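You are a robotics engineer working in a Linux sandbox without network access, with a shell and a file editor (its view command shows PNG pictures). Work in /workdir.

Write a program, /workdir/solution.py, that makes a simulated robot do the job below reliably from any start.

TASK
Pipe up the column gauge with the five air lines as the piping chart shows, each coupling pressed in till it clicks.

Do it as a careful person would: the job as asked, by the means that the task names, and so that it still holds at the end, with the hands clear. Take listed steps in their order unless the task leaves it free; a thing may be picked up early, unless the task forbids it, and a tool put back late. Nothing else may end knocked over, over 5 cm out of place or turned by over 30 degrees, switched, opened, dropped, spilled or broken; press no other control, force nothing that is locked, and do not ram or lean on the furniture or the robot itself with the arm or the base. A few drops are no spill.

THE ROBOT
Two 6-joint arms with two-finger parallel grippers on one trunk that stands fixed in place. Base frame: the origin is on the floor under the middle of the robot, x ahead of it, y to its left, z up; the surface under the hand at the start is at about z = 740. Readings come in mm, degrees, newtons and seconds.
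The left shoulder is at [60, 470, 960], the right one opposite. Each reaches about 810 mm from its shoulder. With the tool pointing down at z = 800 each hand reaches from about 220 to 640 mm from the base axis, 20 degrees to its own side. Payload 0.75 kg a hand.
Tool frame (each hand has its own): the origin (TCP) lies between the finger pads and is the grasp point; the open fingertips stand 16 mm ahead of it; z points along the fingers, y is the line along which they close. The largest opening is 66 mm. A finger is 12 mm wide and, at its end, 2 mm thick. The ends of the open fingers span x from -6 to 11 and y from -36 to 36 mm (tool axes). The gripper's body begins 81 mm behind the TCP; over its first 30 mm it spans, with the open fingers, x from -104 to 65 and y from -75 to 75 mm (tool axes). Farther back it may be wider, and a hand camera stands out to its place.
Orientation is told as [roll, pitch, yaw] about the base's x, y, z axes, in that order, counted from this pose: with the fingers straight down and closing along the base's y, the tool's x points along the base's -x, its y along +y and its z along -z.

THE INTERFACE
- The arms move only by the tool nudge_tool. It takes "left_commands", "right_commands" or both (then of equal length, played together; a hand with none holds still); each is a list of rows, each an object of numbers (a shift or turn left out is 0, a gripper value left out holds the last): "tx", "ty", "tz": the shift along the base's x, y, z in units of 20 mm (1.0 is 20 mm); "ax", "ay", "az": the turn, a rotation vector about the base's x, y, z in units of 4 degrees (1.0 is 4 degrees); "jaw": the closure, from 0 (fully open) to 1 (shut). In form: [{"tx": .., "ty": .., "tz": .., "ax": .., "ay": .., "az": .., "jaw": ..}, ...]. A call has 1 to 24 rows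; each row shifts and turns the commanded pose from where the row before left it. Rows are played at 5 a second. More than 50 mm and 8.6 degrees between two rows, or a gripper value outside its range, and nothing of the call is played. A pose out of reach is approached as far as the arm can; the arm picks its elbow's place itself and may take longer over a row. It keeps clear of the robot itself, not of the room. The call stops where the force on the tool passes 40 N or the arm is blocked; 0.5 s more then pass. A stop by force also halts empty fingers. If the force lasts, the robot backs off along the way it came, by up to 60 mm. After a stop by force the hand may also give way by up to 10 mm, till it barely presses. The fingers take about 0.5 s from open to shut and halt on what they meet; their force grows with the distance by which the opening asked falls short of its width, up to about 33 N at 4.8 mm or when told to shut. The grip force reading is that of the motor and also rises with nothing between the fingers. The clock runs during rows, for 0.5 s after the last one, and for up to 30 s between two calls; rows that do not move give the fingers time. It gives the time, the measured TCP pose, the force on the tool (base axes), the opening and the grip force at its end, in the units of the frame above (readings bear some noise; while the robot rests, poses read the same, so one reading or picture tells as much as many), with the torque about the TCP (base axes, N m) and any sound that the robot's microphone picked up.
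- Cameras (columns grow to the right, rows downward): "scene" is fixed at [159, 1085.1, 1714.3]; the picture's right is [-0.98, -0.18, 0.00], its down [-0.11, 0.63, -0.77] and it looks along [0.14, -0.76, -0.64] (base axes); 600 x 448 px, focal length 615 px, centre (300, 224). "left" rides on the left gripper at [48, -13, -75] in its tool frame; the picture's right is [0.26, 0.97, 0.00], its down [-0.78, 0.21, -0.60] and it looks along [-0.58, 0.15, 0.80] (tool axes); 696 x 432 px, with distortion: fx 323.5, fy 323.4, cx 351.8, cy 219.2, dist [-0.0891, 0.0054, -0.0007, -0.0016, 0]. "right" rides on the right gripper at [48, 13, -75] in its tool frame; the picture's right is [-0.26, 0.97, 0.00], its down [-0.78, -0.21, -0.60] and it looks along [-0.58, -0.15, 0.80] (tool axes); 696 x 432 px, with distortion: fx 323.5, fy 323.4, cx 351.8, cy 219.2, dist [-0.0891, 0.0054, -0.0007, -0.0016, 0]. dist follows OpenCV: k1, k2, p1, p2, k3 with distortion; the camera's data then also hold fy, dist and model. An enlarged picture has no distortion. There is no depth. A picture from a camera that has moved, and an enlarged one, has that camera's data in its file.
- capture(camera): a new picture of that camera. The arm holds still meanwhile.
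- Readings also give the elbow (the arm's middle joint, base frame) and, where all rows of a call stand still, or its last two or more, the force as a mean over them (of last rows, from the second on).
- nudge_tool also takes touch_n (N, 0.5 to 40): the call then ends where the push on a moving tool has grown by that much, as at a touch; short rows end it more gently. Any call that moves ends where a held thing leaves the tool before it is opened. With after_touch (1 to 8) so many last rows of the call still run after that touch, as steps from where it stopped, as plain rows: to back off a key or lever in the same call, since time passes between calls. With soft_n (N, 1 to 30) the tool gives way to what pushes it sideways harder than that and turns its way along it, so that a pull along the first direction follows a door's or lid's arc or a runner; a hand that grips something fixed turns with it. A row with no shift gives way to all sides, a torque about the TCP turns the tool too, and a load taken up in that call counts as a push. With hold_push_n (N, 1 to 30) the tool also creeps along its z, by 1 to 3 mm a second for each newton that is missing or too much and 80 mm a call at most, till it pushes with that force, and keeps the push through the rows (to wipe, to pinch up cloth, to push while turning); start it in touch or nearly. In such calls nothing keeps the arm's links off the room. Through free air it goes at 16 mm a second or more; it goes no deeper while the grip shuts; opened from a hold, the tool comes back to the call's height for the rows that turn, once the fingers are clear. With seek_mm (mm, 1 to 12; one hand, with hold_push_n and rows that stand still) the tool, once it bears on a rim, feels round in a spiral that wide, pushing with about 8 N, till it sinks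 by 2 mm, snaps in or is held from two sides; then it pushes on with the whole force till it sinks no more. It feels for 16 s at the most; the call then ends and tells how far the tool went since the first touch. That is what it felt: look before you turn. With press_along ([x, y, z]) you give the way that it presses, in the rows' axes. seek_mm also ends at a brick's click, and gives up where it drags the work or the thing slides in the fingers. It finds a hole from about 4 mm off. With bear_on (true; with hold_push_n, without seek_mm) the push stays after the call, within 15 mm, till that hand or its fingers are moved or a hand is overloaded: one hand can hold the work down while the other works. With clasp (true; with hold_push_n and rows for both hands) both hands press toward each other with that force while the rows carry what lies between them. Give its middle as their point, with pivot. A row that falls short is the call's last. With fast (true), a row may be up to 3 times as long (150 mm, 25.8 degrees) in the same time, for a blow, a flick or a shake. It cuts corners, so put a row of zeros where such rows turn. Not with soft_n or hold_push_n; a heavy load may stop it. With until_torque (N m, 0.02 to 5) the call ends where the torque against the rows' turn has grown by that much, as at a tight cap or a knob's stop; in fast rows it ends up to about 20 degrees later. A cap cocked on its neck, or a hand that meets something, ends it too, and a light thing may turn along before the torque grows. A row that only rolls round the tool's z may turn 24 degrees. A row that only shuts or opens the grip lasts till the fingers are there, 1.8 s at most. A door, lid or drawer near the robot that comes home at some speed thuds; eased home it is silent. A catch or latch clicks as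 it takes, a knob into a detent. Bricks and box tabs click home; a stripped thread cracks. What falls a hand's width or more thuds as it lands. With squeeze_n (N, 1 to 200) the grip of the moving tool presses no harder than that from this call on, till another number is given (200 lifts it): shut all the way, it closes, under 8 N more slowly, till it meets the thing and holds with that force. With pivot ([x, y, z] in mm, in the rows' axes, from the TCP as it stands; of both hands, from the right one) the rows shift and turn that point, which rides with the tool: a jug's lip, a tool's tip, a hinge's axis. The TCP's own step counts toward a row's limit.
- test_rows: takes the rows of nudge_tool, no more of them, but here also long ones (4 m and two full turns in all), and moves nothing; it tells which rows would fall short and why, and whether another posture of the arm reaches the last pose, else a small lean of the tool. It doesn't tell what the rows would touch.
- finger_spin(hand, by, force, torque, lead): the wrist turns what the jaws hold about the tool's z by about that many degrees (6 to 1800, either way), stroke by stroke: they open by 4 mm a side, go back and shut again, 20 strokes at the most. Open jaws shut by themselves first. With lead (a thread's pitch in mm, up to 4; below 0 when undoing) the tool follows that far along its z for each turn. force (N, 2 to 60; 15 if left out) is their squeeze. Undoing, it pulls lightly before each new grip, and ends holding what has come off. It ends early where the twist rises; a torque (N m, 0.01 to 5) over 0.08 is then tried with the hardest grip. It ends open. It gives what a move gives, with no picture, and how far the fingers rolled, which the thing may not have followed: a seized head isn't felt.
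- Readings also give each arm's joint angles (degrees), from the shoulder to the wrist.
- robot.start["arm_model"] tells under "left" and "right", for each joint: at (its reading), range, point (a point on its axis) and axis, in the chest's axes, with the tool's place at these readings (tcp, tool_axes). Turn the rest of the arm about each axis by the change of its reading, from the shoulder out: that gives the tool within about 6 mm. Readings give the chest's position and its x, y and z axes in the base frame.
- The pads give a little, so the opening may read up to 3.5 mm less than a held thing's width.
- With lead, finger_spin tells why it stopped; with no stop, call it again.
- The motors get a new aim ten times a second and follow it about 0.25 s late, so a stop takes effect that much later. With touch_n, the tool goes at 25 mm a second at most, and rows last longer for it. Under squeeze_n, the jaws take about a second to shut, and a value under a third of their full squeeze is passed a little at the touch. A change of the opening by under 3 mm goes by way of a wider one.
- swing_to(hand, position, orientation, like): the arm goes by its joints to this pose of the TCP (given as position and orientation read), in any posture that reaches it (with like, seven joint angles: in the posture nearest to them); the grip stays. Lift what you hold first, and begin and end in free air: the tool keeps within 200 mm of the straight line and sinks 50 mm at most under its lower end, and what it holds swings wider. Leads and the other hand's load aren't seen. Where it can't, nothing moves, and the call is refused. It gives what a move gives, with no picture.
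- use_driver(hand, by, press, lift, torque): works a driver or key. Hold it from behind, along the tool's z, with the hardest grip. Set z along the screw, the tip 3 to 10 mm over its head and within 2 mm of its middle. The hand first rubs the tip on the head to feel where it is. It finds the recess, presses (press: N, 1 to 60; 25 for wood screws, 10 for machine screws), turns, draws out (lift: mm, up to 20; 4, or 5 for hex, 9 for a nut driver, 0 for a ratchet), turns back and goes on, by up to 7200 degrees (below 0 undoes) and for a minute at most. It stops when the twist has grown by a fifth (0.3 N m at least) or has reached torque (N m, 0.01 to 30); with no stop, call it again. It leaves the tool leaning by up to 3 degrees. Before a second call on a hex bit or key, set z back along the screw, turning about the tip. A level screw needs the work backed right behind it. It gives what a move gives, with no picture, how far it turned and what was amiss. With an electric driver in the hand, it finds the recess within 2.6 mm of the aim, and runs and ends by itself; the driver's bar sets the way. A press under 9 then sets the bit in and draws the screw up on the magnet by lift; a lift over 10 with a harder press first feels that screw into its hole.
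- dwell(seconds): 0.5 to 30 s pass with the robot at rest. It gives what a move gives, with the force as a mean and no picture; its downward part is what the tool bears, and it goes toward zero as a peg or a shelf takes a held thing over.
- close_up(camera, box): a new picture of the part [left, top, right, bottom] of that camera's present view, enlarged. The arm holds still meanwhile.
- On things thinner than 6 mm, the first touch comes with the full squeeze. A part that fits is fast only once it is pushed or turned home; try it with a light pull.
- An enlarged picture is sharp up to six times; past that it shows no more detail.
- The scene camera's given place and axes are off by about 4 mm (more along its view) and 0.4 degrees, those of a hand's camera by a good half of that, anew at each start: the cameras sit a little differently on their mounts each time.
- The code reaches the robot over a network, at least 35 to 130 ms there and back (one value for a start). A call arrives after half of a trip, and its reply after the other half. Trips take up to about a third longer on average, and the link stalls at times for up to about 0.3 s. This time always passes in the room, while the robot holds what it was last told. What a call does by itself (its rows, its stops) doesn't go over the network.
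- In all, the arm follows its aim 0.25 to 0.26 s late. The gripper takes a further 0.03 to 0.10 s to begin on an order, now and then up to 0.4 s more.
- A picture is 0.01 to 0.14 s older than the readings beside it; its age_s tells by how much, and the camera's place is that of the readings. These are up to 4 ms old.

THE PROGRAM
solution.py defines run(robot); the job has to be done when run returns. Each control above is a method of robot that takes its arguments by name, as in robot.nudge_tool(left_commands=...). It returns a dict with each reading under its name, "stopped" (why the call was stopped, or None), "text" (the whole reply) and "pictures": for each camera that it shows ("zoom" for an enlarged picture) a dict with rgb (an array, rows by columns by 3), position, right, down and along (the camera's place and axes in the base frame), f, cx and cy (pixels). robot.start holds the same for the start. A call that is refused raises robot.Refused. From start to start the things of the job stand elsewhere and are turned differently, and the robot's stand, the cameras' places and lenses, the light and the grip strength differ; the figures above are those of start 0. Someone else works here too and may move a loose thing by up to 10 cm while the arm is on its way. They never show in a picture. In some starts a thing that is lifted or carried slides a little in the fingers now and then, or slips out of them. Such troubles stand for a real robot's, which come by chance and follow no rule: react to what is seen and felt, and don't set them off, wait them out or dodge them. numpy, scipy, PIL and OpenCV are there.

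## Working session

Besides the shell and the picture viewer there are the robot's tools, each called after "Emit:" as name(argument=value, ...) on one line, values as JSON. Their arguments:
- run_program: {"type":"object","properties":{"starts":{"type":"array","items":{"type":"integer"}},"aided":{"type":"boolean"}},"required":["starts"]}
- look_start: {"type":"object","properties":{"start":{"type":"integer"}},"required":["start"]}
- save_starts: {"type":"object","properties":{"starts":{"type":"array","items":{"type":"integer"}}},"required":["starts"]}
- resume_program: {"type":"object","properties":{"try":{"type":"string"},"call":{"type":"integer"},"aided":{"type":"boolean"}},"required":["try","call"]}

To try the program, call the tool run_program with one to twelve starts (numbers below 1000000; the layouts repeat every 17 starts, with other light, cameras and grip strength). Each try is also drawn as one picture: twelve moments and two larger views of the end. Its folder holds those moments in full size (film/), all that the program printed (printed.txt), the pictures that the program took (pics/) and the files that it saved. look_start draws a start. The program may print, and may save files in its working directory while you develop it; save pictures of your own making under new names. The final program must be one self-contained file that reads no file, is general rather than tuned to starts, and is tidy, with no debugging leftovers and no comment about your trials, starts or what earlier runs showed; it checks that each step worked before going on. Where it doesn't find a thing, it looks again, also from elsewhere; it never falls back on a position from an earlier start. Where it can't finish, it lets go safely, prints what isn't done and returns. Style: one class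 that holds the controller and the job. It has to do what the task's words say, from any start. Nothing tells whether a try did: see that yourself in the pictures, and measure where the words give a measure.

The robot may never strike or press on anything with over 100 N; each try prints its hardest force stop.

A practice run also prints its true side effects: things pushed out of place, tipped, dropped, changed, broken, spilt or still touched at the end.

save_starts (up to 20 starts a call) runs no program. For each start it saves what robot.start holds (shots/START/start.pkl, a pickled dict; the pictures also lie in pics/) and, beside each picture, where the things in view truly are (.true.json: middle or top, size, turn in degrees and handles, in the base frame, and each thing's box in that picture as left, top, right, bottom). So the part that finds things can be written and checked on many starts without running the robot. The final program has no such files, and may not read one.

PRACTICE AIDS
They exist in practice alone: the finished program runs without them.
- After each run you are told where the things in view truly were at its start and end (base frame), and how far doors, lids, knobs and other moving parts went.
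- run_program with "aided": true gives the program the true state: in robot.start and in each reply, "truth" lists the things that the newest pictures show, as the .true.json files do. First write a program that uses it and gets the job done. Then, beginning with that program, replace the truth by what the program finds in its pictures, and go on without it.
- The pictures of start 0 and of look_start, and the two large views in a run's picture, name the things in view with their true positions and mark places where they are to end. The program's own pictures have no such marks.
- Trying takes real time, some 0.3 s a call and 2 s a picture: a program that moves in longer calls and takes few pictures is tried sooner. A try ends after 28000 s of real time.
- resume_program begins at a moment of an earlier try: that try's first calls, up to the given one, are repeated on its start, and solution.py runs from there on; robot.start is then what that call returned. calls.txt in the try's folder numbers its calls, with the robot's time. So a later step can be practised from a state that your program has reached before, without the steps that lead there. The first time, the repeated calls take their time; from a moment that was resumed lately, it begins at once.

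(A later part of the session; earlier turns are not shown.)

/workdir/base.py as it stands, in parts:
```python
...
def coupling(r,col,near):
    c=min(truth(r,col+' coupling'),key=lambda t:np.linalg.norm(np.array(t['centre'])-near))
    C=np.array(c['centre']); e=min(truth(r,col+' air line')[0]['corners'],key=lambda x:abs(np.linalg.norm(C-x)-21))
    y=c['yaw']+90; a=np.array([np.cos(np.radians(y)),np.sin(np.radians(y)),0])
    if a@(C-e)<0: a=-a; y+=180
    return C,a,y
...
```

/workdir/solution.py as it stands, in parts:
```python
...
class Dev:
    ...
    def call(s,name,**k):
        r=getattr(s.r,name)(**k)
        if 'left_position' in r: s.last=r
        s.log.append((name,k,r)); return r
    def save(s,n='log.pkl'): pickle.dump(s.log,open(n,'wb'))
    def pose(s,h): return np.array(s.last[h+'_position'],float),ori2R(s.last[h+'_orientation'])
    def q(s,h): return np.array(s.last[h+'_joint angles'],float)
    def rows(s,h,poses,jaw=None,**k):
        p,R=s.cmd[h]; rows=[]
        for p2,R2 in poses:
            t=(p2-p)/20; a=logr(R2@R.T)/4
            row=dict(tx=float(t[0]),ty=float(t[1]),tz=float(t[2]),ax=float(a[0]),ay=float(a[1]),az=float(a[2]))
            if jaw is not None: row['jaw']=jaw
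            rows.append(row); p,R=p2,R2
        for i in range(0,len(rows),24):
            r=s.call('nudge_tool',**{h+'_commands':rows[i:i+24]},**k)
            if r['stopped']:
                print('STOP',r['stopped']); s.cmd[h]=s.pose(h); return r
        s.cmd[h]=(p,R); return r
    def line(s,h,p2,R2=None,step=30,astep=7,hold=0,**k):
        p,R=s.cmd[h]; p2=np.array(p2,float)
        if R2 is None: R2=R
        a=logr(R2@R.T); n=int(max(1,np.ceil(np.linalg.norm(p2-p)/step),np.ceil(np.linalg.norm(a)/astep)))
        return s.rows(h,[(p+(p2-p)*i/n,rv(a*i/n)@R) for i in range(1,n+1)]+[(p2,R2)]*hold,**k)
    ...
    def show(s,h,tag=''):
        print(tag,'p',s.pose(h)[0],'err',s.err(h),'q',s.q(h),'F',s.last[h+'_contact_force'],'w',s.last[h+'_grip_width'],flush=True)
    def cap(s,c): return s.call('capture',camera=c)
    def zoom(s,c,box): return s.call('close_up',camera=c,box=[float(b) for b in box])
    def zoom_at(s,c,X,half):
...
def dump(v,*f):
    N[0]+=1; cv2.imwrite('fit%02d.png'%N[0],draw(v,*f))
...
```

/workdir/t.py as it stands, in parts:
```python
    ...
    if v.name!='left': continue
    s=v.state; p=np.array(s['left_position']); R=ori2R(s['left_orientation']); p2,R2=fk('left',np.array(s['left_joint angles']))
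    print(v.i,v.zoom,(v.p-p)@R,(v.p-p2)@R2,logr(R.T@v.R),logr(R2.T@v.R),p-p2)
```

```bash
mkdir -p /workdir/src && cd /workdir/src && cat > a_geometry.py <<'EOF'
"""Pipe up the column gauge: press the ten couplings of five air lines into the ports that the chart names.

Lengths are in mm and angles in degrees, in the base frame unless said otherwise.
"""
from types import SimpleNamespace

import cv2
import numpy as np
from scipy.optimize import least_squares
from scipy.spatial.transform import Rotation

# The piping chart, and each line's length between the middles of its couplings.
CHART = {"black": ("BLOW", "A"), "blue": ("B", "AIR"), "yellow": ("1", "RING"),
         "red": ("2", "BORE"), "green": ("3", "WIDTH")}
LINE_LENGTH = {"black": 345, "blue": 363, "yellow": 563, "red": 423, "green": 543}

# The ports are hex nuts in one row; each is given by its distance to the left of port 2.
PORTS = {"BLOW": 417.5, "A": 303, "B": 248.5, "AIR": 120, "1": 60, "2": 0, "3": -60,
         "BORE": -175, "RING": -265, "WIDTH": -355}
# In this order a finished line seldom hangs across a port that is still free.
PORT_ORDER = ("3", "2", "BORE", "1", "RING", "WIDTH", "BLOW", "A", "B", "AIR")

TABLE_Z = 740
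NUT_Z = TABLE_Z + 42
CARRY_Z = TABLE_Z + 130
BLOCK_FRONT, TABLE_FRONT = -33, -290     # ahead of the row of ports

# A coupling: brass nose, steel sleeve, coloured collar. Its frame has z toward the nose.
HALF_LENGTH, RADIUS, NOSE_RADIUS, NOSE_LENGTH, SLEEVE_END = 21.5, 7, 3.4, 13, 25
LYING_Z = TABLE_Z + RADIUS

# A coupling is gripped this far behind its middle, with the fingers leaning toward its nose, so that
# the hand's camera sees both the nose and the port while it is pressed in.
GRIP_BACK, GRIP_LEAN = 8, 33
FULL_OPENING, PICK_OPENING = 66, 25

SIDE = {"left": 1, "right": -1}
UP = np.array([0, 0, 1.0])
STAR = np.r_[np.eye(3), -np.eye(3)]


def unit(v):
    return v / np.linalg.norm(v, axis=-1, keepdims=True)


def norm(v):
    return float(np.linalg.norm(v))


def wrap(angle):
    return (angle + 180) % 360 - 180


def ramp(x, zero, one):
    return np.clip((x - zero) / (one - zero), 0, 1)


def turn(vector):
    return cv2.Rodrigues(np.radians(np.asarray(vector, float)))[0]


def turn_of(axes):
    return np.degrees(Rotation.from_matrix(axes).as_rotvec())


def level(yaw):
    return np.array([np.cos(np.radians(yaw)), np.sin(np.radians(yaw)), 0])


def bearing(v):
    return float(np.degrees(np.arctan2(v[1], v[0])))


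def tool_axes(yaw, lean):
    """Tool axes with level fingers: x points toward yaw, and z leans that way from straight down."""
    a, s, c = level(yaw), np.sin(np.radians(lean)), np.cos(np.radians(lean))
    return np.array([c * a + s * UP, [a[1], -a[0], 0], s * a - c * UP]).T


def yaw_and_lean(axes):
    yaw = bearing([-axes[1, 1], axes[0, 1]])
    return yaw, float(np.degrees(np.arctan2(axes[:, 2] @ level(yaw), -axes[2, 2])))


def grip_point(centre, yaw, lean):
    """Where the TCP stands when the fingertips touch the table on both sides of a lying coupling."""
    axes = tool_axes(yaw, lean)
    drop = -min(axes[2] @ [x, 0, 16] for x in (-6, 11))
    return centre - GRIP_BACK * level(yaw) - axes[:, 2] * (drop - RADIUS) / -axes[2, 2]


def shoulder(hand):
    return np.array([60, 470 * SIDE[hand], 960.0])


def posture(hand, tcp, axes):
    """The wrist's reach and its three joint angles at a pose, or None if the arm can't take it."""
    wrist = tcp - 199.7 * axes[:, 2] - shoulder(hand)
    reach, upper, fore = norm(wrist), 306, 300
    if not 190 < reach < 594:
        return None
    slope = np.degrees(np.arctan2(np.hypot(wrist[0], wrist[1]), wrist[2]))
    lift = slope - np.degrees(np.arccos((upper**2 + reach**2 - fore**2) / (2 * upper * reach))) - 11.3
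    pitch = slope + np.degrees(np.arccos((fore**2 + reach**2 - upper**2) / (2 * fore * reach)))
    m = (turn([0, 0, bearing(wrist)]) @ turn([0, pitch, 0])).T @ axes
    roll, spin = bearing(m[:, 2]), bearing([-m[2, 0], m[2, 1]])
    bend = np.degrees(np.arccos(np.clip(m[2, 2], -1, 1)))
    if lift > 68 or bend > 121 or max(abs(roll), abs(spin)) > 171:
        return None
    return SimpleNamespace(reach=reach, roll=roll, bend=bend, spin=spin)


def finger_points(opening, side):
    return np.array([(x, side * (opening / 2 + y), z)
                     for z, back, front, thick in ((16, -6, 11, 2), (-10, -12, 17, 9), (-35, -19, 24, 15), (-60, -25, 32, 20))
                     for x in (back, front) for y in (0, thick)])


def hand_points(opening):
    """Corners of the fingers, the rail and the camera housings, in the tool frame."""
    half = np.array([(22, 75, -81), (-22, 75, -81), (22, 75, -110), (-22, 75, -110), (22, 45, -81), (-22, 45, -81),
                     (-104, 25, -100), (-112, 25, -135), (-62, 25, -118), (66, 24, -82), (56, 24, -68)])
    half = np.r_[half, finger_points(opening, 1)]
    return np.r_[half, half * [1, -1, 1]]
EOF
cat > b_vision.py <<'EOF'


# ---------------------------------------------------------------------------------------------- pictures

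def make_view(picture):
    u, _, vt = np.linalg.svd(np.array([picture["right"], picture["down"], picture["along"]], float).T)
    return SimpleNamespace(rgb=picture["rgb"], p=np.array(picture["position"], float), R=u @ vt,
                           f=np.array([picture["f"], picture.get("fy", picture["f"])]),
                           c=np.array([picture["cx"], picture["cy"]]) - 0.5,
                           dist=np.array(picture.get("dist", np.zeros(5)), float))


def project(view, points):
    q = (points - view.p) @ view.R
    depth = np.maximum(q[..., 2], 1.0)
    x, y = q[..., 0] / depth, q[..., 1] / depth
    k1, k2, p1, p2, k3 = view.dist
    r = np.minimum(x * x + y * y, 3.0)
    g = 1 + r * (k1 + r * (k2 + r * k3))
    return np.stack([x * g + 2 * p1 * x * y + p2 * (r + 2 * x * x),
                     y * g + p1 * (r + 2 * y * y) + 2 * p2 * x * y], -1) * view.f + view.c


def rays(view, pixels):
    """Rays of unit depth through pixels of an enlarged picture."""
    q = (np.array(pixels, float).reshape(-1, 2) - view.c) / view.f
    return np.c_[q, np.ones(len(q))] @ view.R.T


def inside(view, pixels, margin=1):
    size = np.array(view.rgb.shape[1::-1])
    return np.all((pixels > margin) & (pixels < size - 1 - margin), -1)


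def sample(image, pixels):
    grid = pixels.reshape(-1, pixels.shape[-2], 2).astype(np.float32)
    parts = [cv2.remap(image, grid[i:i + 30000], None, cv2.INTER_LINEAR, borderMode=cv2.BORDER_REPLICATE)
             for i in range(0, len(grid), 30000)]
    return np.concatenate(parts).reshape(pixels.shape[:-1] + image.shape[2:])


def tints(rgb, seen):
    """How well each pixel fits each colour, with the table taken as white."""
    pixels = rgb[seen][::7]
    pale = pixels[np.ptp(pixels, axis=1) < 0.3 * pixels.mean(1) + 5]
    white = np.full(3, 200.0)
    if len(pale) > 20:
        white = np.median(pale[pale.mean(1) >= 0.7 * np.percentile(pale.mean(1), 95)], 0) + 1
    hue, sat, val = cv2.cvtColor((rgb / white).astype(np.float32), cv2.COLOR_RGB2HSV).transpose(2, 0, 1)
    sat = sat * val / (val + 0.04)
    maps = {name: ramp(np.abs(wrap(hue - middle)), width + 8, width - 4) * ramp(sat, 0.18, 0.38)
            for name, middle, width in (("red", 0, 22), ("yellow", 45, 17), ("green", 138, 35), ("blue", 216, 22))}
    maps["brass"] = ramp(np.abs(hue - 43), 27, 17) * ramp(sat, 0.12, 0.32)
    maps["grey"] = ramp(sat, 0.4, 0.2)
    maps["black"] = maps["grey"] * ramp(val, 0.58, 0.4)
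    maps["value"] = val
    return {name: (m * seen).astype(np.float32) for name, m in maps.items()}


def top_view(view, z):
    """The picture laid out on a level plane, 1 mm a pixel, x along the rows; the fingers are left out."""
    height, width = view.rgb.shape[:2]
    corners = rays(view, [(u, v) for u in (0, width) for v in (0, height)])
    corners = corners[:, :2] * (view.p[2] - z) / np.maximum(-corners[:, 2:], 1e-3)
    low, high = view.p[:2] + np.clip([corners.min(0) - 10, corners.max(0) + 10], -550, 550)
    y, x = np.meshgrid(np.arange(low[1], high[1] + 30), np.arange(low[0], high[0] + 30))
    pixels = project(view, np.dstack([x, y, np.full(x.shape, z)]))
    free = np.ones((height, width), np.uint8)
    for finger in view.fingers:
        outline = cv2.convexHull(np.clip(project(view, finger), -20000, 20000).astype(np.int32))
        cv2.fillConvexPoly(free, outline, 0)
    seen = inside(view, pixels) & (sample(free, pixels) > 0)
    seen[[0, -1]] = seen[:, [0, -1]] = False
    scale = view.f[0] * -view.R[2, 2] / (view.p[2] - z)
    rgb = sample(cv2.GaussianBlur(view.rgb, (0, 0), max(0.35 * scale, 0.3)), pixels).astype(np.float32)
    return SimpleNamespace(corner=low, z=z, eye=view.p, maps=tints(rgb, seen),
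                           rgb=rgb * seen[..., None],  #D
                           )


def peaks(score, least, apart):
    found = np.argwhere((score > least) & (score >= cv2.dilate(score, np.ones((apart, apart)))))
    return found[np.argsort(-score[tuple(found.T)])]


def find_nuts(top):
    """The middles of brass rings of a nut's size."""
    radius = np.hypot(*np.mgrid[-21:22, -21:22])

    def ring(inner, outer):
        kernel = ((radius >= inner) & (radius <= outer)).astype(np.float32)
        return cv2.filter2D(top.maps["brass"], -1, kernel / kernel.sum())

    score = ring(5.5, 8.2)**2 * (1 - ring(0, 3)) * np.clip(1 - 2 * ring(17, 21), 0, 1)
    score = cv2.GaussianBlur(score, (0, 0), 1)
    nuts = []
    for i, j in peaks(score, 0.3, 25)[:14]:
        w = np.maximum(cv2.getRectSubPix(score, (7, 7), (float(j), float(i))) - 0.6 * score[i, j], 0)
        nuts.append(np.r_[top.corner + [i, j] + np.array([w.sum(1), w.sum(0)]) @ np.arange(-3, 4) / w.sum(), top.z])
    return nuts


def match_row(nuts):
    """Pairs (index of a nut, port) for the placing of the row of ports that explains the most nuts."""
    names, marks = list(PORTS), np.array(list(PORTS.values()))
    spots = np.array([nut[1] + 1j * nut[0] for nut in nuts])
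    best, pairs = 0, []
    for i, j in np.ndindex(len(spots), len(spots)):
        for a, b in zip(*np.triu_indices(len(marks), 1)):
            scale = (spots[i] - spots[j]) / (marks[a] - marks[b])
            if abs(scale - 1) < 0.25:
                miss = np.abs(spots[:, None] - spots[i] - scale * (marks - marks[a]))
                score = np.exp(-(miss.min(0) / 9)**2).sum()
                if score > best:
                    best, pairs = score, [(k, names[m.argmin()]) for k, m in enumerate(miss) if m.min() < 22]
    return pairs


def patch(along, across):
    return np.array([(a, b) for a in along for b in across], float)


# Parts of a lying coupling and of what lies round it: height over its axis, points along and across it.
PARTS = {"collar": (7, patch((-19, -15, -11, -7), (-4.5, -1.5, 1.5, 4.5))),
         "sleeve": (6, patch((-0.5, 2.5, 5.5), (-4, -2, 0, 2, 4))),
         "nose": (3, patch((13, 15, 17, 19), (-1.5, 0, 1.5))),
         "hose": (0, patch((-26, -29, -32), (0,))),
         "round nose": (0, np.r_[patch((11, 14, 17, 20, 23), (-8, 8)), patch((28,), (-6, -3, 0, 3, 6))]),
         "beside collar": (0, patch((-18, -14, -10, -6), (-11.5, 11.5))),
         "beside hose": (0, patch((-29, -33), (-7, 7)))}


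def coupling_score(top, colour, poses):
    """How much each pose (x, y, yaw) looks like a lying coupling of this colour, from 0 to 1."""
    c, s = np.cos(np.radians(poses[:, 2:])), np.sin(np.radians(poses[:, 2:]))
    eye = (top.eye[:2] - poses[0, :2]) / (top.eye[2] - top.z)
    x, y = poses[:, :1] - top.corner[0], poses[:, 1:2] - top.corner[1]

    def at(name, part):
        height, points = PARTS[part]
        a, b = points[:, 0] - height * (eye[0] * c + eye[1] * s), points[:, 1]
        return sample(top.maps[name], np.stack([y + a * s + b * c, x + a * c - b * s], -1))

    def mean(name, part):
        return at(name, part).mean(1)

    sleeve, stray = at("grey", "sleeve").reshape(-1, 3, 5).mean(1), at("brass", "round nose")
    terms = [mean(colour, "collar")**1.5, (sleeve.min(1) + sleeve.mean(1)) / 2,
             0.15 + 0.85 * mean("brass", "nose"), 1 - 0.3 * stray.max(1) - 0.6 * stray.mean(1)]
    if colour == "black":
        dark = mean("value", "collar") + 0.02
        flanks, behind = (at("value", part).reshape(len(poses), -1, 2).mean(1) for part in ("beside collar", "beside hose"))
        terms += [ramp(mean("value", "sleeve") / dark, 1.1, 1.7), ramp(flanks.max(1) / dark, 1.1, 2.2),
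                  0.25 + 0.75 * ramp(behind.mean(1) / (mean("value", "hose") + 0.02), 1.05, 1.7),
                  0.5 + 0.5 * ramp(behind.min(1) / dark, 1.0, 1.5)]
    else:
        terms += [1 - 0.9 * mean(colour, "beside collar"), 0.5 + 0.5 * mean(colour, "hose"),
                  1 - 0.7 * mean(colour, "beside hose")]
    return np.prod(terms, 0)


def find_couplings(top, colour):
    """Lying couplings of one colour, searched for round each blob that may be a collar."""
    blobs = cv2.GaussianBlur(top.maps[colour], (0, 0), 3.5) - 0.8 * cv2.GaussianBlur(top.maps[colour], (0, 0), 10)
    found = []
    for collar in peaks(blobs, 0.25, 9)[:40] + top.corner:
        trials = np.mgrid[-3:4:3, -3:4:3, 0:360:10].reshape(3, -1).T.astype(float)
        for step in (1.5, 0.7, 0):
            yaws = np.radians(trials[:, 2])
            poses = trials + np.c_[collar + 12.5 * np.c_[np.cos(yaws), np.sin(yaws)], 0 * yaws]
            score = coupling_score(top, colour, poses)
            if score.max() < 0.08:
                break
            trials = trials[score.argmax()] + step * np.mgrid[-2:3, -2:3, -6:7:3].reshape(3, -1).T
        if score.max() > 0.22:
            pose = poses[score > 0.95 * score.max()].mean(0)
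            found.append(SimpleNamespace(colour=colour, p=np.r_[pose[:2], top.z], yaw=wrap(pose[2]), score=score.max()))
    return found


def find_strands(top):
    """Points on the hoses and collars, by colour, 2 mm apart."""
    value = top.maps["value"]
    ridge = cv2.morphologyEx(value, cv2.MORPH_CLOSE, np.ones((9, 9)))
    masks = {colour: top.maps[colour] > 0.6 for colour in CHART}
    masks["black"] &= (value < 0.4) & (value < 0.5 * ridge)
    return {colour: 2 * np.argwhere(mask[::2, ::2]) + top.corner for colour, mask in masks.items()}


def clutter(strands, colour, centre, yaw, spread=0):
    """How much of other lines lies where the fingers would grip a coupling; a hose across it gives about 1."""
    points = np.concatenate([p for c, p in strands.items() if c != colour]) - centre[:2]
    along, across = points @ level(yaw)[:2], np.abs(points @ level(yaw + 90)[:2])
    near = (np.abs(along + GRIP_BACK + 1) < 13 + spread) & (across < 16 + spread)
    return (0.5 * near.sum() + 3 * (near & (across < 5)).sum()) / 30


# ---------------------------------------------------------------------------------------------- edge fits
# An outline is a list of curves (points, outward directions, whether the edge is one of brass).

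def arc(radius, z, first, last, count):
    angles = np.linspace(first, last, count)
    return np.c_[radius * np.cos(angles), radius * np.sin(angles), np.full(count, z)]


def nut_outline(eye):
    """The upper and side edges of a port's nut and the rim of its socket; the origin is the top's middle."""
    corners = np.concatenate([arc(r, z, 0, 5 * np.pi / 3, 6) for r, z in ((9.2, 0), (10.4, -0.65), (10.4, -7.2))])
    toward = unit(eye)
    right = unit(np.cross(UP, toward) + [1e-6, 0, 0])
    flat = (corners - eye) @ np.array([right, np.cross(toward, right)]).T / -((corners - eye) @ toward)[:, None]
    hull = cv2.convexHull((flat * 1000).astype(np.float32), returnPoints=False)[:, 0]
    rim = arc(4.6, 0.26, 0, 2 * np.pi * 39 / 40, 40)
    curves = [(rim, -rim, True)]
    for i, j in zip(hull, np.roll(hull, -1)):
        length = norm(flat[i] - flat[j]) * norm(eye)
        if length >= 2.5 and min(i, j) < 12:
            points = corners[i] + np.linspace(0.7 / length, 1 - 0.7 / length, int(length / 0.8))[:, None] * (corners[j] - corners[i])
            curves.append((points, points + 3.6 * UP, True))
    return curves


def coupling_outline(eye):
    """The flanks of nose, sleeve and collar, and the near halves of the rims between them."""
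    facing, distance = np.arctan2(eye[1], eye[0]), np.hypot(eye[0], eye[1])
    curves = []
    for radius, first, last, brass in ((NOSE_RADIUS, 1.45, NOSE_LENGTH - 3, True), (RADIUS, NOSE_LENGTH + 1, SLEEVE_END - 0.5, False),
                                       (RADIUS, SLEEVE_END + 1, 2 * HALF_LENGTH - 2.2, False)):
        for side in (-1, 1):
            angle = facing + side * np.arccos(radius / max(distance, radius))
            points = arc(radius, 0, angle, angle, 1) + (HALF_LENGTH - np.arange(first, last, 0.6))[:, None] * UP
            curves.append((points, points * [1, 1, 0], brass))
    for radius, back, span, count in ((NOSE_RADIUS - 0.95, 0, 1.1, 9), (RADIUS - 0.5, NOSE_LENGTH, 1.2, 24), (RADIUS, SLEEVE_END, 1.3, 26)):
        points = arc(radius, HALF_LENGTH - back, facing - span, facing + span, count)
        curves.append((points, UP + 0 * points, back == 0))
    return curves


def edge_points(view, outline, p, R):
    """An outline's points, their pixels, their outward normals in the picture, and which are brass."""
    curves = outline((view.p - p) @ R)
    points, outward = (np.concatenate([curve[k] for curve in curves]) for k in (0, 1))
    along = np.concatenate([np.gradient(curve[0], axis=0) for curve in curves])
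    brass = np.concatenate([[curve[2]] * len(curve[0]) for curve in curves])
    pixels = project(view, p + points @ R.T)
    tangent, out = (project(view, p + (points + 0.01 * unit(d)) @ R.T) - pixels for d in (along, outward))
    normals = unit(np.c_[tangent[:, 1], -tangent[:, 0]])
    return points, pixels, normals * np.sign(np.sum(normals * out, 1))[:, None], brass


def log_channels(view, blur):
    logs = np.log(view.rgb.astype(np.float32) + 25)
    return cv2.GaussianBlur(np.dstack([logs, logs[..., 0] - logs[..., 2]]), (0, 0), blur)


def edge_strength(step, brass):
    return np.where(brass, -step[..., 3], np.sqrt(np.mean(step[..., :3]**2, -1)))


def search_outline(view, outline, poses, span):
    """Of these poses, each shifted across the picture by up to span, the one that lies best on edges."""
    scale = view.f[0] / ((poses[0][0] - view.p) @ view.R[:, 2])
    blur = max(0.3 * scale, 1.0)
    channels = log_channels(view, blur) * np.float32(2.5 * blur)
    gx, gy = cv2.Sobel(channels, -1, 1, 0, scale=1 / 8), cv2.Sobel(channels, -1, 0, 1, scale=1 / 8)
    steps = np.arange(-span * scale, span * scale + 1, 1.5 * blur)
    shifts = np.stack(np.meshgrid(steps, steps), -1).reshape(-1, 2)
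    best = (-np.inf,)
    for p, R in poses:
        _, pixels, normals, brass = (a[::2] for a in edge_points(view, outline, p, R))
        pixels = pixels + shifts[:, None]
        strength = edge_strength(sample(gx, pixels) * normals[:, :1] + sample(gy, pixels) * normals[:, 1:], brass)
        score = (np.tanh(strength / 0.35) * inside(view, pixels)) @ (1 + brass) / (1 + brass).sum()
        if score.max() > best[0]:
            ray = rays(view, project(view, p) + shifts[score.argmax()])[0]
            best = (score.max(), view.p + ray * ((p - view.p) @ view.R[:, 2]), R)
    return best[1:]


def fit_outline(view, outline, start, leeway):
    """Pull an outline onto the picture's edges. Gives its pose and the share of it that lies on edges."""
    p, R = start
    leeway = np.array(leeway, float)
    scale = view.f[0] / ((p - view.p) @ view.R[:, 2])
    channels = log_channels(view, 0.9)
    for reach in (1.2, 0.8, 0.5, 0.3, 0.3):
        points, pixels, normals, brass = edge_points(view, outline, p, R)
        width = max(reach * scale, 2.5)
        offsets = np.arange(-np.ceil(width) - 2, np.ceil(width) + 2.1, 0.5)
        sideways = 0.15 * scale * np.c_[-normals[:, 1], normals[:, 0]]
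        profile = np.mean([sample(channels, (pixels + k * sideways)[:, None] + offsets[:, None] * normals[:, None])
                           for k in range(-2, 3)], 0)
        strength, offsets = edge_strength(profile[:, 4:] - profile[:, :-4], brass[:, None]), offsets[2:-2]
        peak = np.pad((strength[:, 1:-1] >= strength[:, :-2]) & (strength[:, 1:-1] > strength[:, 2:]), ((0, 0), (1, 1)))
        merit = peak * np.minimum(strength, 0.25 + 0.2 * strength) * np.exp(-0.5 * (offsets / width)**2)
        k, i = np.arange(len(points)), np.clip(merit.argmax(1), 1, len(offsets) - 2)
        before, top, after = strength[k, i - 1], strength[k, i], strength[k, i + 1]
        goals = pixels + normals * (offsets[i] + 0.25 * peak[k, i] * (before - after) / np.minimum(before - 2 * top + after, -1e-6))[:, None]
        trust = ramp(top, 0.02, 0.12) * peak[k, i] * inside(view, pixels)
        for step in range(5):
            misses = np.array([np.sum((project(view, p + R @ x[:3] + points @ (R @ turn(x[3:])).T) - goals) * normals, 1)
                               for x in np.r_[np.zeros((1, 6)), 0.01 * np.eye(6)]]) / scale
            miss, slopes = misses[0], (misses[1:] - misses[0]) / 0.01
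            weight = trust / (1 + (miss / max(reach / (2 + step), 0.07, 0.7 / scale))**2)**2 / max(0.12, 1.2 / scale)**2
            drift = np.r_[(p - start[0]) @ R, turn_of(start[1].T @ R)]
            x = -np.linalg.solve((slopes * weight) @ slopes.T + np.diag(leeway**-2), slopes @ (weight * miss) + drift / leeway**2)
            p, R = p + R @ x[:3], R @ turn(x[3:])
    good = (np.abs(miss) < max(0.12, 1 / scale)) & (trust > 0.3)
    dbg_fit(view, pixels, good)  #D
    return SimpleNamespace(p=p, R=R, share=good.mean())


def fit_coupling(view, poses, span):
    return fit_outline(view, coupling_outline, search_outline(view, coupling_outline, poses, span), (10, 10, 10, 8, 8, 0.01))


def fit_nut(view, place, axes, span):
    ray = unit(place - view.p)
    poses = [(place + depth * ray, axes) for depth in np.linspace(-span, span, int(span / 2.5) + 1)]
    return fit_outline(view, nut_outline, search_outline(view, nut_outline, poses, span), (10, 10, 10, 6, 6, 10))
EOF
```

```text
(no output)
```

```bash
cd /workdir/src && sed -i 's/return SimpleNamespace(p=p, R=R, share=good.mean())/return SimpleNamespace(p=p, R=R, share=good.sum() \/ max(inside(view, pixels).sum(), 0.6 * len(good)))/' b_vision.py && cat > c_job.py <<'EOF'


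class GaugePiper:
    """Drives the two arms and does the job."""

    def __init__(self, robot):
        self.robot = robot
        self.reading = robot.start
        self.lens, self.mount = {}, {}
        for hand in SIDE:
            self.lens[hand] = make_view(robot.start["pictures"][hand])
            tcp, axes = self.pose(hand)
            self.mount[hand] = (self.lens[hand].p - tcp) @ axes, axes.T @ self.lens[hand].R
        self.row_origin, self.row_axes = None, np.eye(3)
        self.camera_error = {hand: np.zeros(6) for hand in SIDE}    # turn and shift, high over the table
        self.loose, self.strands = {}, {}
        self.seated = {}                                            # port -> colour
        self.missed_grips, self.missed_ports = [], []
        self.held = None                                            # middle and axes, in the tool frame
        self.clicked = False

    # ------------------------------------------------------------------------------------------ moving

    def call(self, name, **arguments):
        reply = getattr(self.robot, name)(**arguments)
        if "left_position" in reply:
            self.reading = reply
        self.clicked |= any(word in str(reply.get("heard", "")) for word in ("snap", "click"))
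        dbg_call(self, name, arguments, reply)  #D
        return reply

    def pose(self, hand):
        turned = Rotation.from_euler("xyz", self.reading[hand + "_orientation"], degrees=True).as_matrix()
        return np.array(self.reading[hand + "_position"], float), turned @ np.diag([-1.0, 1, -1])

    def opening(self, hand):
        return self.reading[hand + "_grip_width"]

    def holds(self, hand):
        return 9 < self.opening(hand) < 20

    def play(self, paths, step=40, opening=None, rest=0, **options):
        """Move hands through poses, counted from where they are measured to be. False if stopped."""
        rows = {}
        for hand, path in paths.items():
            rows[hand] = []
            for (p, R), (q, S) in zip([self.pose(hand)] + path, path):
                change = np.r_[(q - p) / 20, turn_of(S @ R.T) / 4]
                count = int(np.ceil(max(norm(q - p) / step, norm(change[3:]) / 2.1, 1)))
                rows[hand] += [dict(zip(("tx", "ty", "tz", "ax", "ay", "az"), (change / count).tolist()))] * count
        count = max(map(len, rows.values())) + rest
        jaw = {} if opening is None else {"jaw": 1 - opening / FULL_OPENING}
        for first in range(0, count, 24):
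            commands = {hand + "_commands": [{**row, **jaw} for row in (own + [{}] * (count - len(own)))[first:first + 24]]
                        for hand, own in rows.items()}
            if self.call("nudge_tool", **commands, **options)["stopped"]:
                return False
        return True

    def move(self, hand, tcp, axes=None, **options):
        return self.play({hand: [(tcp, self.pose(hand)[1] if axes is None else axes)]}, **options)

    def shift(self, hand, by, **options):
        return self.move(hand, self.pose(hand)[0] + by, **options)

    def set_fingers(self, hand, opening):
        self.call("nudge_tool", **{hand + "_commands": [{"jaw": 1 - opening / FULL_OPENING}]})

    def come_down(self, hand, tcp, axes, heights, within=0.8):
        """Lower the tool over a point in stages; each stage makes up for what the soft joints left."""
        for height in heights:
            if not self.move(hand, tcp + height * UP, axes, step=12):
                return False
        for _ in range(4):
            miss = tcp + heights[-1] * UP - self.pose(hand)[0]
            if norm(miss[:2]) < within and abs(miss[2]) < 3:
                break
            self.move(hand, self.pose(hand)[0] + miss * [1, 1, 0.5], axes)
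        dbg("   down miss", tcp + heights[-1] * UP - self.pose(hand)[0], _)  #D
        return norm((tcp - self.pose(hand)[0])[:2]) < 4

    def route(self, hand, tcp, yaw, lean, tether=None):
        """The shortest way to a pose that suits the wrist; the hand turns upright if it has to."""
        start, axes = self.pose(hand)
        yaw0, lean0 = yaw_and_lean(axes)
        hubs = []
        for share in (0, 0.5, 1):
            out = (start + share * (tcp - start) - shoulder(hand)) * [1, 1, 0]
            hub = shoulder(hand) + unit(out) * np.clip(norm(out), 290, 500)
            hub[2] = max(start[2] + share * (tcp[2] - start[2]), CARRY_Z)
            if self.row_origin is not None:
                hub -= self.row_axes[:, 0] * max(self.from_row(hub)[0] + 110, 0)
            hubs.append(hub)
        best = (np.inf, None)
        for swing in (wrap(yaw - yaw0), wrap(yaw - yaw0) - np.copysign(360, wrap(yaw - yaw0))):
            ways = [[]] + [[(*hub, yaw0, 0), (*hub, yaw0 + swing, 0)] for hub in hubs]
            ways += [[(*hubs[0], yaw0, 0), (*hubs[2], yaw0 + swing, 0)]]
            for way in ways:
                corners = np.array([(*start, yaw0, lean0), *way, (*tcp, yaw0 + swing, lean)])
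                steps = np.concatenate([np.linspace(a, b, 2 + int(max(norm(b[:3] - a[:3]) / 35, norm(b[3:] - a[3:]) / 8)))[1:]
                                        for a, b in zip(corners, corners[1:])])
                path = [(s[:3], tool_axes(*s[3:])) for s in steps]
                best = min(best, (self.route_cost(hand, path, tether), path), key=lambda pair: pair[0])
        if best[0] > 100: dbg("   route cost", best[0], len(best[1]))  #D
        return best[1]

    def route_cost(self, hand, path, tether):
        cost, before = len(path), None
        for tcp, axes in path:
            now = posture(hand, tcp, axes)
            if now is None:
                cost += 200
                continue
            if before and max(abs(now.roll - before.roll), abs(now.spin - before.spin)) > 50:
                cost += 1000
            cost += 0.5 * max(18 - now.bend, 0) + 300 * self.collides(tcp, axes)
            if tether:
                cost += max(norm(tcp - tether[0]) - tether[1], 0)
            before = now
        return cost

    def travel(self, hand, tcp, yaw, lean, tether=None, **options):
        done = self.play({hand: self.route(hand, tcp, yaw, lean, tether)}, rest=1, **options)
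        p, R = self.pose(hand)
        if not done or norm(p - tcp) > 15 or self.reading[hand + "_joint angles"][5] < 0: dbg("   travel", done, p - tcp, turn_of(R @ tool_axes(yaw, lean).T), self.reading[hand + "_joint angles"])  #D
        return done and norm(p - tcp) < 30 and norm(turn_of(R @ tool_axes(yaw, lean).T)) < 10

    def rise(self, hand, z=CARRY_Z, **options):
        tcp = self.pose(hand)[0]
        return tcp[2] > z - 10 or self.shift(hand, (z - tcp[2]) * UP, **{"step": 20, **options})

    def park(self, hand):
        self.travel(hand, np.array([300, 430 * SIDE[hand], 1080]), 180, 0)

    # ------------------------------------------------------------------------------------------ looking

    def picture(self, hand, box, error=np.zeros(6)):
        """An enlarged picture, with the tool's pose and the fingers as they stand in it."""
        view = make_view(self.call("close_up", camera=hand, box=[float(b) for b in box])["pictures"]["zoom"])
        offset, mounted = self.mount[hand]
        view.tcp = view.p - view.R @ mounted.T @ offset + error[3:]
        view.R = turn(error[:3]) @ view.R
        view.axes = view.R @ mounted.T
        view.p = view.tcp + view.axes @ offset
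        view.fingers = [view.tcp + finger_points(self.opening(hand), side) @ view.axes.T for side in (1, -1)]
        return view

    def picture_of(self, hand, points):
        lens, (tcp, axes), (offset, mounted) = self.lens[hand], self.pose(hand), self.mount[hand]
        lens.p, lens.R = tcp + axes @ offset, axes @ mounted
        pixels, size = project(lens, points), np.array(lens.rgb.shape[1::-1])
        half = size / 2 * np.clip(1.12 * np.max(np.ptp(pixels, axis=0) / size), 1 / 6, 0.98)
        middle = np.clip((pixels.min(0) + pixels.max(0)) / 2, half, size - half)
        return self.picture(hand, np.r_[middle - half, middle + half])

    def look_down(self, x, y, apart=270):
        """Pictures of a strip across the table, from both hands, in the part of the view clear of the fingers."""
        paths = {}
        for hand, side in SIDE.items():
            eye = np.array([np.clip(x - 170, 215, 390), y + side * apart, TABLE_Z + 430])
            tilt = 22.5 + bearing([eye[2] - TABLE_Z, x - eye[0]])
            offset, mounted = self.mount[hand]
            axes = turn(-self.camera_error[hand][:3]) @ turn([0, -tilt, 0]) @ np.array([[0, 1, 0], [1, 0, 0], [0, 0, -1]]) @ mounted.T
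            tcp = eye - axes @ offset
            paths[hand] = self.route(hand, tcp, *yaw_and_lean(axes))[:-1] + [(tcp, axes)]
        self.play(paths, opening=0, rest=3)
        height, width = self.lens["left"].rgb.shape[:2]
        return [(hand, self.picture(hand, [left * width, 0, (left + 0.475) * width, 0.475 * height], self.camera_error[hand]))
                for hand in SIDE for left in (0.07, 0.455)]

    def find_ports(self):
        """Place the row of ports and, with it, learn how each hand's camera is off."""
        sightings = {hand: [] for hand in SIDE}
        for attempt, (x, y, apart) in enumerate(((520, 0, 230), (620, 0, 230), (570, 0, 330), (440, 0, 230), (700, 0, 180))):
            for hand, view in self.look_down(x, y, apart):
                sightings[hand] += [(view, nut) for nut in find_nuts(top_view(view, NUT_Z))]
            matched = {hand: [(*seen[k], port) for k, port in match_row([nut for _, nut in seen])] for hand, seen in sightings.items()}
            if min(len({port for _, _, port in found}) for found in matched.values()) < (6 if attempt < 2 else 4):
                continue

            def misses(x):
                errors = x[3:].reshape(2, 6)
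                terms = [x[2:3] / 2, (errors / [3.5, 3.5, 3.5, 6, 6, 6]).ravel()]
                for error, found in zip(errors, matched.values()):
                    for view, nut, port in found:
                        eye = view.tcp + error[3:] + turn(error[:3]) @ (view.p - view.tcp)
                        ray = turn(error[:3]) @ (nut - view.p)
                        spot = eye + ray * (NUT_Z - eye[2]) / ray[2]
                        terms.append((spot - PORTS[port] * level(x[2] + 90))[:2] / 2 - x[:2] / 2)
                return np.concatenate(terms)

            first = np.median([nut[:2] - [0, PORTS[port]] for found in matched.values() for _, nut, port in found], 0)
            fit = least_squares(misses, np.r_[first, np.zeros(13)], loss="soft_l1")
            dbg("ROW", fit.x, [len(f) for f in matched.values()], np.median(np.abs(fit.fun[13:])), np.abs(fit.fun[:13]).max())  #D
            if np.median(np.abs(fit.fun[13:])) < 2 and np.abs(fit.fun[:13]).max() < 3.5:
                self.row_origin, self.row_axes = np.r_[fit.x[:2], NUT_Z], turn([0, 0, fit.x[2]])
                self.camera_error = dict(zip(SIDE, fit.x[3:].reshape(2, 6)))
                return True
        return False

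    def free_ports(self, colour):
        return [port for port in CHART[colour] if port not in self.seated]

    def survey(self, again=0):
        """Find the loose couplings and the hoses; each time it is done again, from somewhat elsewhere."""
        found, strands = [], []
        nudge = 35 * np.array([np.sin(2.4 * again), 2 * np.sin(1.3 * again)])
        for ahead in (-85, -225):
            for _, view in self.look_down(*(self.row_origin[:2] + [ahead, 30] + nudge)):
                top = top_view(view, LYING_Z)
                strands.append(find_strands(top))
                for colour in filter(self.free_ports, CHART):
                    for end in find_couplings(top, colour):
                        end.clutter = clutter(strands[-1], colour, end.p, end.yaw)
                        end.score *= 1 - 0.3 * ramp(norm((end.p - view.p)[:2]), 250, 500)
                        found.append(end)
                dbg_top(self, top, found)  #D
        self.strands = {colour: np.concatenate([s[colour] for s in strands]) for colour in CHART}
        self.loose = {colour: [] for colour in CHART}
        for end in sorted(found, key=lambda end: -end.score * 0.5**self.misses_at(end)):
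            x, y, _ = self.from_row(end.p)
            taken = [other for ends in self.loose.values() for other in ends]
            if (TABLE_FRONT - 20 < x < BLOCK_FRONT + 10 and abs(y - 20) < 600
                    and len(self.loose[end.colour]) < len(self.free_ports(end.colour))
                    and all(norm(end.p - other.p) > (35 if other.colour == end.colour else 9) for other in taken)):
                self.loose[end.colour].append(end)
        dbg_survey(self)  #D

    def misses_at(self, end):
        return sum(colour == end.colour and norm(p - end.p) < 30 for colour, p in self.missed_grips)

    # ------------------------------------------------------------------------------------------ planning

    def port(self, name):
        return self.row_origin + PORTS[name] * self.row_axes[:, 1]

    def from_row(self, points):
        return (points - self.row_origin) @ self.row_axes

    def collides(self, tcp, axes, opening=PICK_OPENING):
        """Whether the hand would meet the blocks, a seated coupling or what stands behind the ports."""
        if self.row_origin is None:
            return False
        x, y, z = self.from_row(tcp + hand_points(opening) @ axes.T).T
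        tops = np.select([x > 70, x > 32, x > BLOCK_FRONT - 6], [250, 75, 2], -np.inf)
        tops[(np.abs(y - 30) > 430) & (x < 70)] = -np.inf
        for port in self.seated:
            tops[np.hypot(x, y - PORTS[port]) < 20] = 34
        return bool(np.any(z < tops))

    def plan_grip(self, hand, centre, yaw, leans=(GRIP_LEAN,)):
        """How this hand can grip a lying coupling, or None."""
        for lean in leans:
            for skew in (0, 6, -6, 12, -12):
                tcp, axes = grip_point(centre, yaw + skew, lean), tool_axes(yaw + skew, lean)
                low, high = posture(hand, tcp, axes), posture(hand, tcp + 90 * UP, axes)
                if low and high and abs(low.spin - high.spin) < 50 and not self.collides(tcp, axes):
                    cost = abs(skew) + 0.4 * max(low.reach - 560, 0) + max(15 - min(low.bend, high.bend), 0)
                    return SimpleNamespace(skew=skew, lean=lean, cost=cost)
        return None

    def plan_plug(self, hand, port):
        """The tool's yaw for pressing a coupling into this port and how far ahead the hand lines up, or None."""
        best = None
        for azimuth in range(-60, 61, 5):
            yaw = bearing(self.row_axes[:, 0]) + 180 + azimuth
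            axes = tool_axes(yaw, GRIP_LEAN - 90)
            tcp = self.port(port) + 28 * UP - 10 * level(yaw + 180)
            there = posture(hand, tcp, axes)
            for ahead in (130, 100, 70):
                before = posture(hand, tcp + 50 * UP - ahead * self.row_axes[:, 0], axes)
                if there and before and before.reach > 230 and abs(there.spin - before.spin) < 60 and not self.collides(tcp, axes, 30):
                    cost = (0.15 * abs(azimuth) + 0.6 * max(38 - there.bend, 0) + 0.5 * max(20 - before.bend, 0)
                            + 0.3 * max(there.reach - 550, 0) + 0.5 * max(abs(there.spin) - 155, 0) + 0.1 * (130 - ahead)
                            + 12 * sum(miss[:2] == (port, hand) and abs(wrap(miss[2] - yaw)) < 15 for miss in self.missed_ports))
                    if best is None or cost < best.cost:
                        best = SimpleNamespace(yaw=yaw, ahead=ahead, cost=cost)
                    break
        return best

    def readiness(self, centre, yaw, ports, plugs):
        """The cost of taking a coupling from such a place straight to one of these ports; inf if no hand can."""
        costs = [np.inf]
        for hand in SIDE:
            ways = [plugs[hand, port].cost for port in ports if plugs[hand, port]]
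            grip = ways and self.plan_grip(hand, centre, yaw)
            if grip:
                costs.append(grip.cost + min(ways))
        return min(costs)

    def spots(self):
        """Places on the table, well away from its edges and from the blocks."""
        return [self.row_origin + self.row_axes @ [x, y, LYING_Z - NUT_Z]
                for x in range(TABLE_FRONT + 45, -100, 35) for y in range(-490, 531, 40)]

    def plan_drag(self, hand, far, port, far_port, plugs):
        """Where the first end has to be carried on its way, so that the far end comes to lie well: (cost, place)."""
        length = LINE_LENGTH[far.colour]
        best = (np.inf, None)
        if norm((far.p - self.port(port))[:2]) < length - 60:
            best = (min(self.readiness(far.p, far.yaw, [far_port], plugs), 45), None)
            if best[0] < 35:
                return 0, None
        span = np.sqrt(length**2 - (CARRY_Z - LYING_Z)**2)
        for spot in self.spots():
            pull = norm(far.p - spot) - span
            lands, yaw = spot + span * unit(far.p - spot), bearing(far.p - spot)
            if pull < 20 or norm((lands - self.port(port))[:2]) > length - 90 or self.from_row(lands)[0] > -85:
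                continue
            way = spot + (CARRY_Z - LYING_Z) * UP
            if 8 + pull / 25 < best[0] and posture(hand, way, tool_axes(yaw + 180, 0)):
                cost = (8 + pull / 25 + 0.5 * self.readiness(lands, yaw, [far_port], plugs)
                        + 4 * min(clutter(self.strands, far.colour, lands, yaw, 15), 4) + 0.03 * max(self.from_row(way)[0] + 170, 0))
                best = min(best, (cost, SimpleNamespace(p=way, yaw=yaw + 180)), key=lambda pair: pair[0])
        return best

    def plan_lay_down(self, hand, end, lean, plugs):
        """A clear place to which this hand can move a coupling and from which it can be plugged: (cost, place)."""
        free = self.free_ports(end.colour)
        tether = self.tether(end.colour)
        others = [other.p for other in self.loose[end.colour] if other is not end]
        source = tether[0] if tether else others[0] if others else end.p - 300 * level(end.yaw)
        best = (np.inf, None)
        for spot in self.spots():
            cost = norm(spot - end.p) / 40 + 0.05 * max(min(norm(spot - self.port(port)) for port in free) - 200, 0)
            if cost > best[0] or norm(spot - end.p) < 45 or tether and norm(spot - source) > tether[1] - 30:
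                continue
            for twist in (0, 40, -40, 80, -80):
                yaw = bearing(spot - source) + twist
                grip = self.plan_grip(hand, spot, yaw, (lean,))
                if grip and not grip.skew:
                    total = (cost + abs(twist) / 10 + grip.cost + self.readiness(spot, yaw, free, plugs)
                             + 8 * min(clutter(self.strands, end.colour, spot, yaw, 20), 6))
                    best = min(best, (total, SimpleNamespace(p=spot, yaw=yaw)), key=lambda pair: pair[0])
        return best

    def tether(self, colour):
        """The seated end of a line and how far from it the other end may be carried, or None."""
        for port in CHART[colour]:
            if port in self.seated:
                return self.port(port) + 30 * UP, LINE_LENGTH[colour] - 50
        return None

    def choose(self):
        """The next step: plug a coupling if one lies well, else move one to a better place."""
        plugs = {(hand, port): self.plan_plug(hand, port) for hand in SIDE for port in PORTS}
        ends = [end for ends in self.loose.values() for end in ends]
        steps = []
        for end in ends:
            end.cost = 15 * min(end.clutter, 4) + 30 * self.misses_at(end) + 120 * max(0.55 - end.score, 0)
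            free = self.free_ports(end.colour)
            far = next((other for other in self.loose[end.colour] if other is not end), None)
            for hand in SIDE:
                grip = self.plan_grip(hand, end.p, end.yaw)
                for port in free:
                    if not grip or not plugs[hand, port]:
                        continue
                    cost, drag = 0, None
                    if len(free) == 2:
                        far_port = free[1 - free.index(port)]
                        cost, drag = self.plan_drag(hand, far, port, far_port, plugs) if far else (60, None)
                        cost += 25 * bool(far and (end.p - far.p) @ (self.port(port) - self.port(far_port)) < 0)
                    rank = 8 * [p for p in PORT_ORDER if p not in self.seated].index(port)
                    cost += end.cost + grip.cost + 0.5 * plugs[hand, port].cost + 15 * sum(miss[0] == port for miss in self.missed_ports)
                    steps.append(SimpleNamespace(cost=cost, rank=rank, hand=hand, end=end, grip=grip, port=port, plug=plugs[hand, port], drag=drag))
        if not any(step.cost < 60 for step in steps):
            for end in ends:
                for hand in SIDE:
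                    grip = self.plan_grip(hand, end.p, end.yaw, (GRIP_LEAN, 18, 0))
                    if grip:
                        cost, spot = self.plan_lay_down(hand, end, grip.lean, plugs)
                        steps.append(SimpleNamespace(cost=50 + 0.7 * end.cost + grip.cost + 0.5 * cost, rank=0, hand=hand, end=end, grip=grip, port=None, spot=spot))
        dbg_steps(self, steps)  #D
        return min((step for step in steps if step.cost < np.inf), key=lambda step: step.cost + step.rank, default=None)

    # ------------------------------------------------------------------------------------------ handling

    def locate_lying(self, hand, colour, centre, reach):
        """The pose of the coupling of this colour that lies within reach of a place, from close by, or None."""
        view = self.picture_of(hand, centre + (reach + 22) * STAR[[0, 1, 3, 4]])
        top = top_view(view, centre[2])
        found = [end for end in find_couplings(top, colour) if norm(end.p - centre) < reach + 20]
        if not found:
            dbg_top(self, top, found, save=True)  #D
            return None
        end = max(found, key=lambda end: end.score - 0.003 * norm(end.p - centre))
        poses = [(end.p + depth * unit(end.p - view.p), np.array([level(yaw + 90), UP, level(yaw)]).T)
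                 for depth in (-10, -5, 0, 5, 10) for yaw in end.yaw + np.array([-4, 0, 4])]
        fit = fit_coupling(view, poses, 3)
        dbg("   lying %.2f fit %.2f" % (end.score, fit.share), end.p - centre, fit.p - end.p, wrap(bearing(fit.R[:, 2]) - end.yaw), "clutter %.2f" % clutter(find_strands(top), colour, end.p, end.yaw))  #D
        if fit.share > 0.5:
            end.p, end.yaw = fit.p, bearing(fit.R[:, 2])
        return end if fit.share > 0.5 or end.score > 0.5 else None

    def pick(self, hand, end, grip):
        """Grip a lying coupling and lift it. True if it is held."""
        lean, yaw = grip.lean, end.yaw + grip.skew
        over = grip_point(end.p, yaw, lean)
        if not self.travel(hand, over + (CARRY_Z - over[2] - 20) * UP, yaw, lean, opening=FULL_OPENING):
            return False
        for reach, heights in ((45, (35, 22)), (14, (12, 6))):
            end = self.locate_lying(hand, end.colour, end.p, reach)
            grip = end and self.plan_grip(hand, end.p, end.yaw, (lean,))
            if not grip:
                return False
            tcp, axes = grip_point(end.p, end.yaw + grip.skew, lean), tool_axes(end.yaw + grip.skew, lean)
            if abs(wrap(end.yaw - yaw)) > 25 and not self.travel(hand, tcp + 90 * UP, end.yaw + grip.skew, lean):
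                return False
            yaw = end.yaw
            if reach > 20:
                self.move(hand, tcp + 55 * UP, axes, opening=PICK_OPENING)
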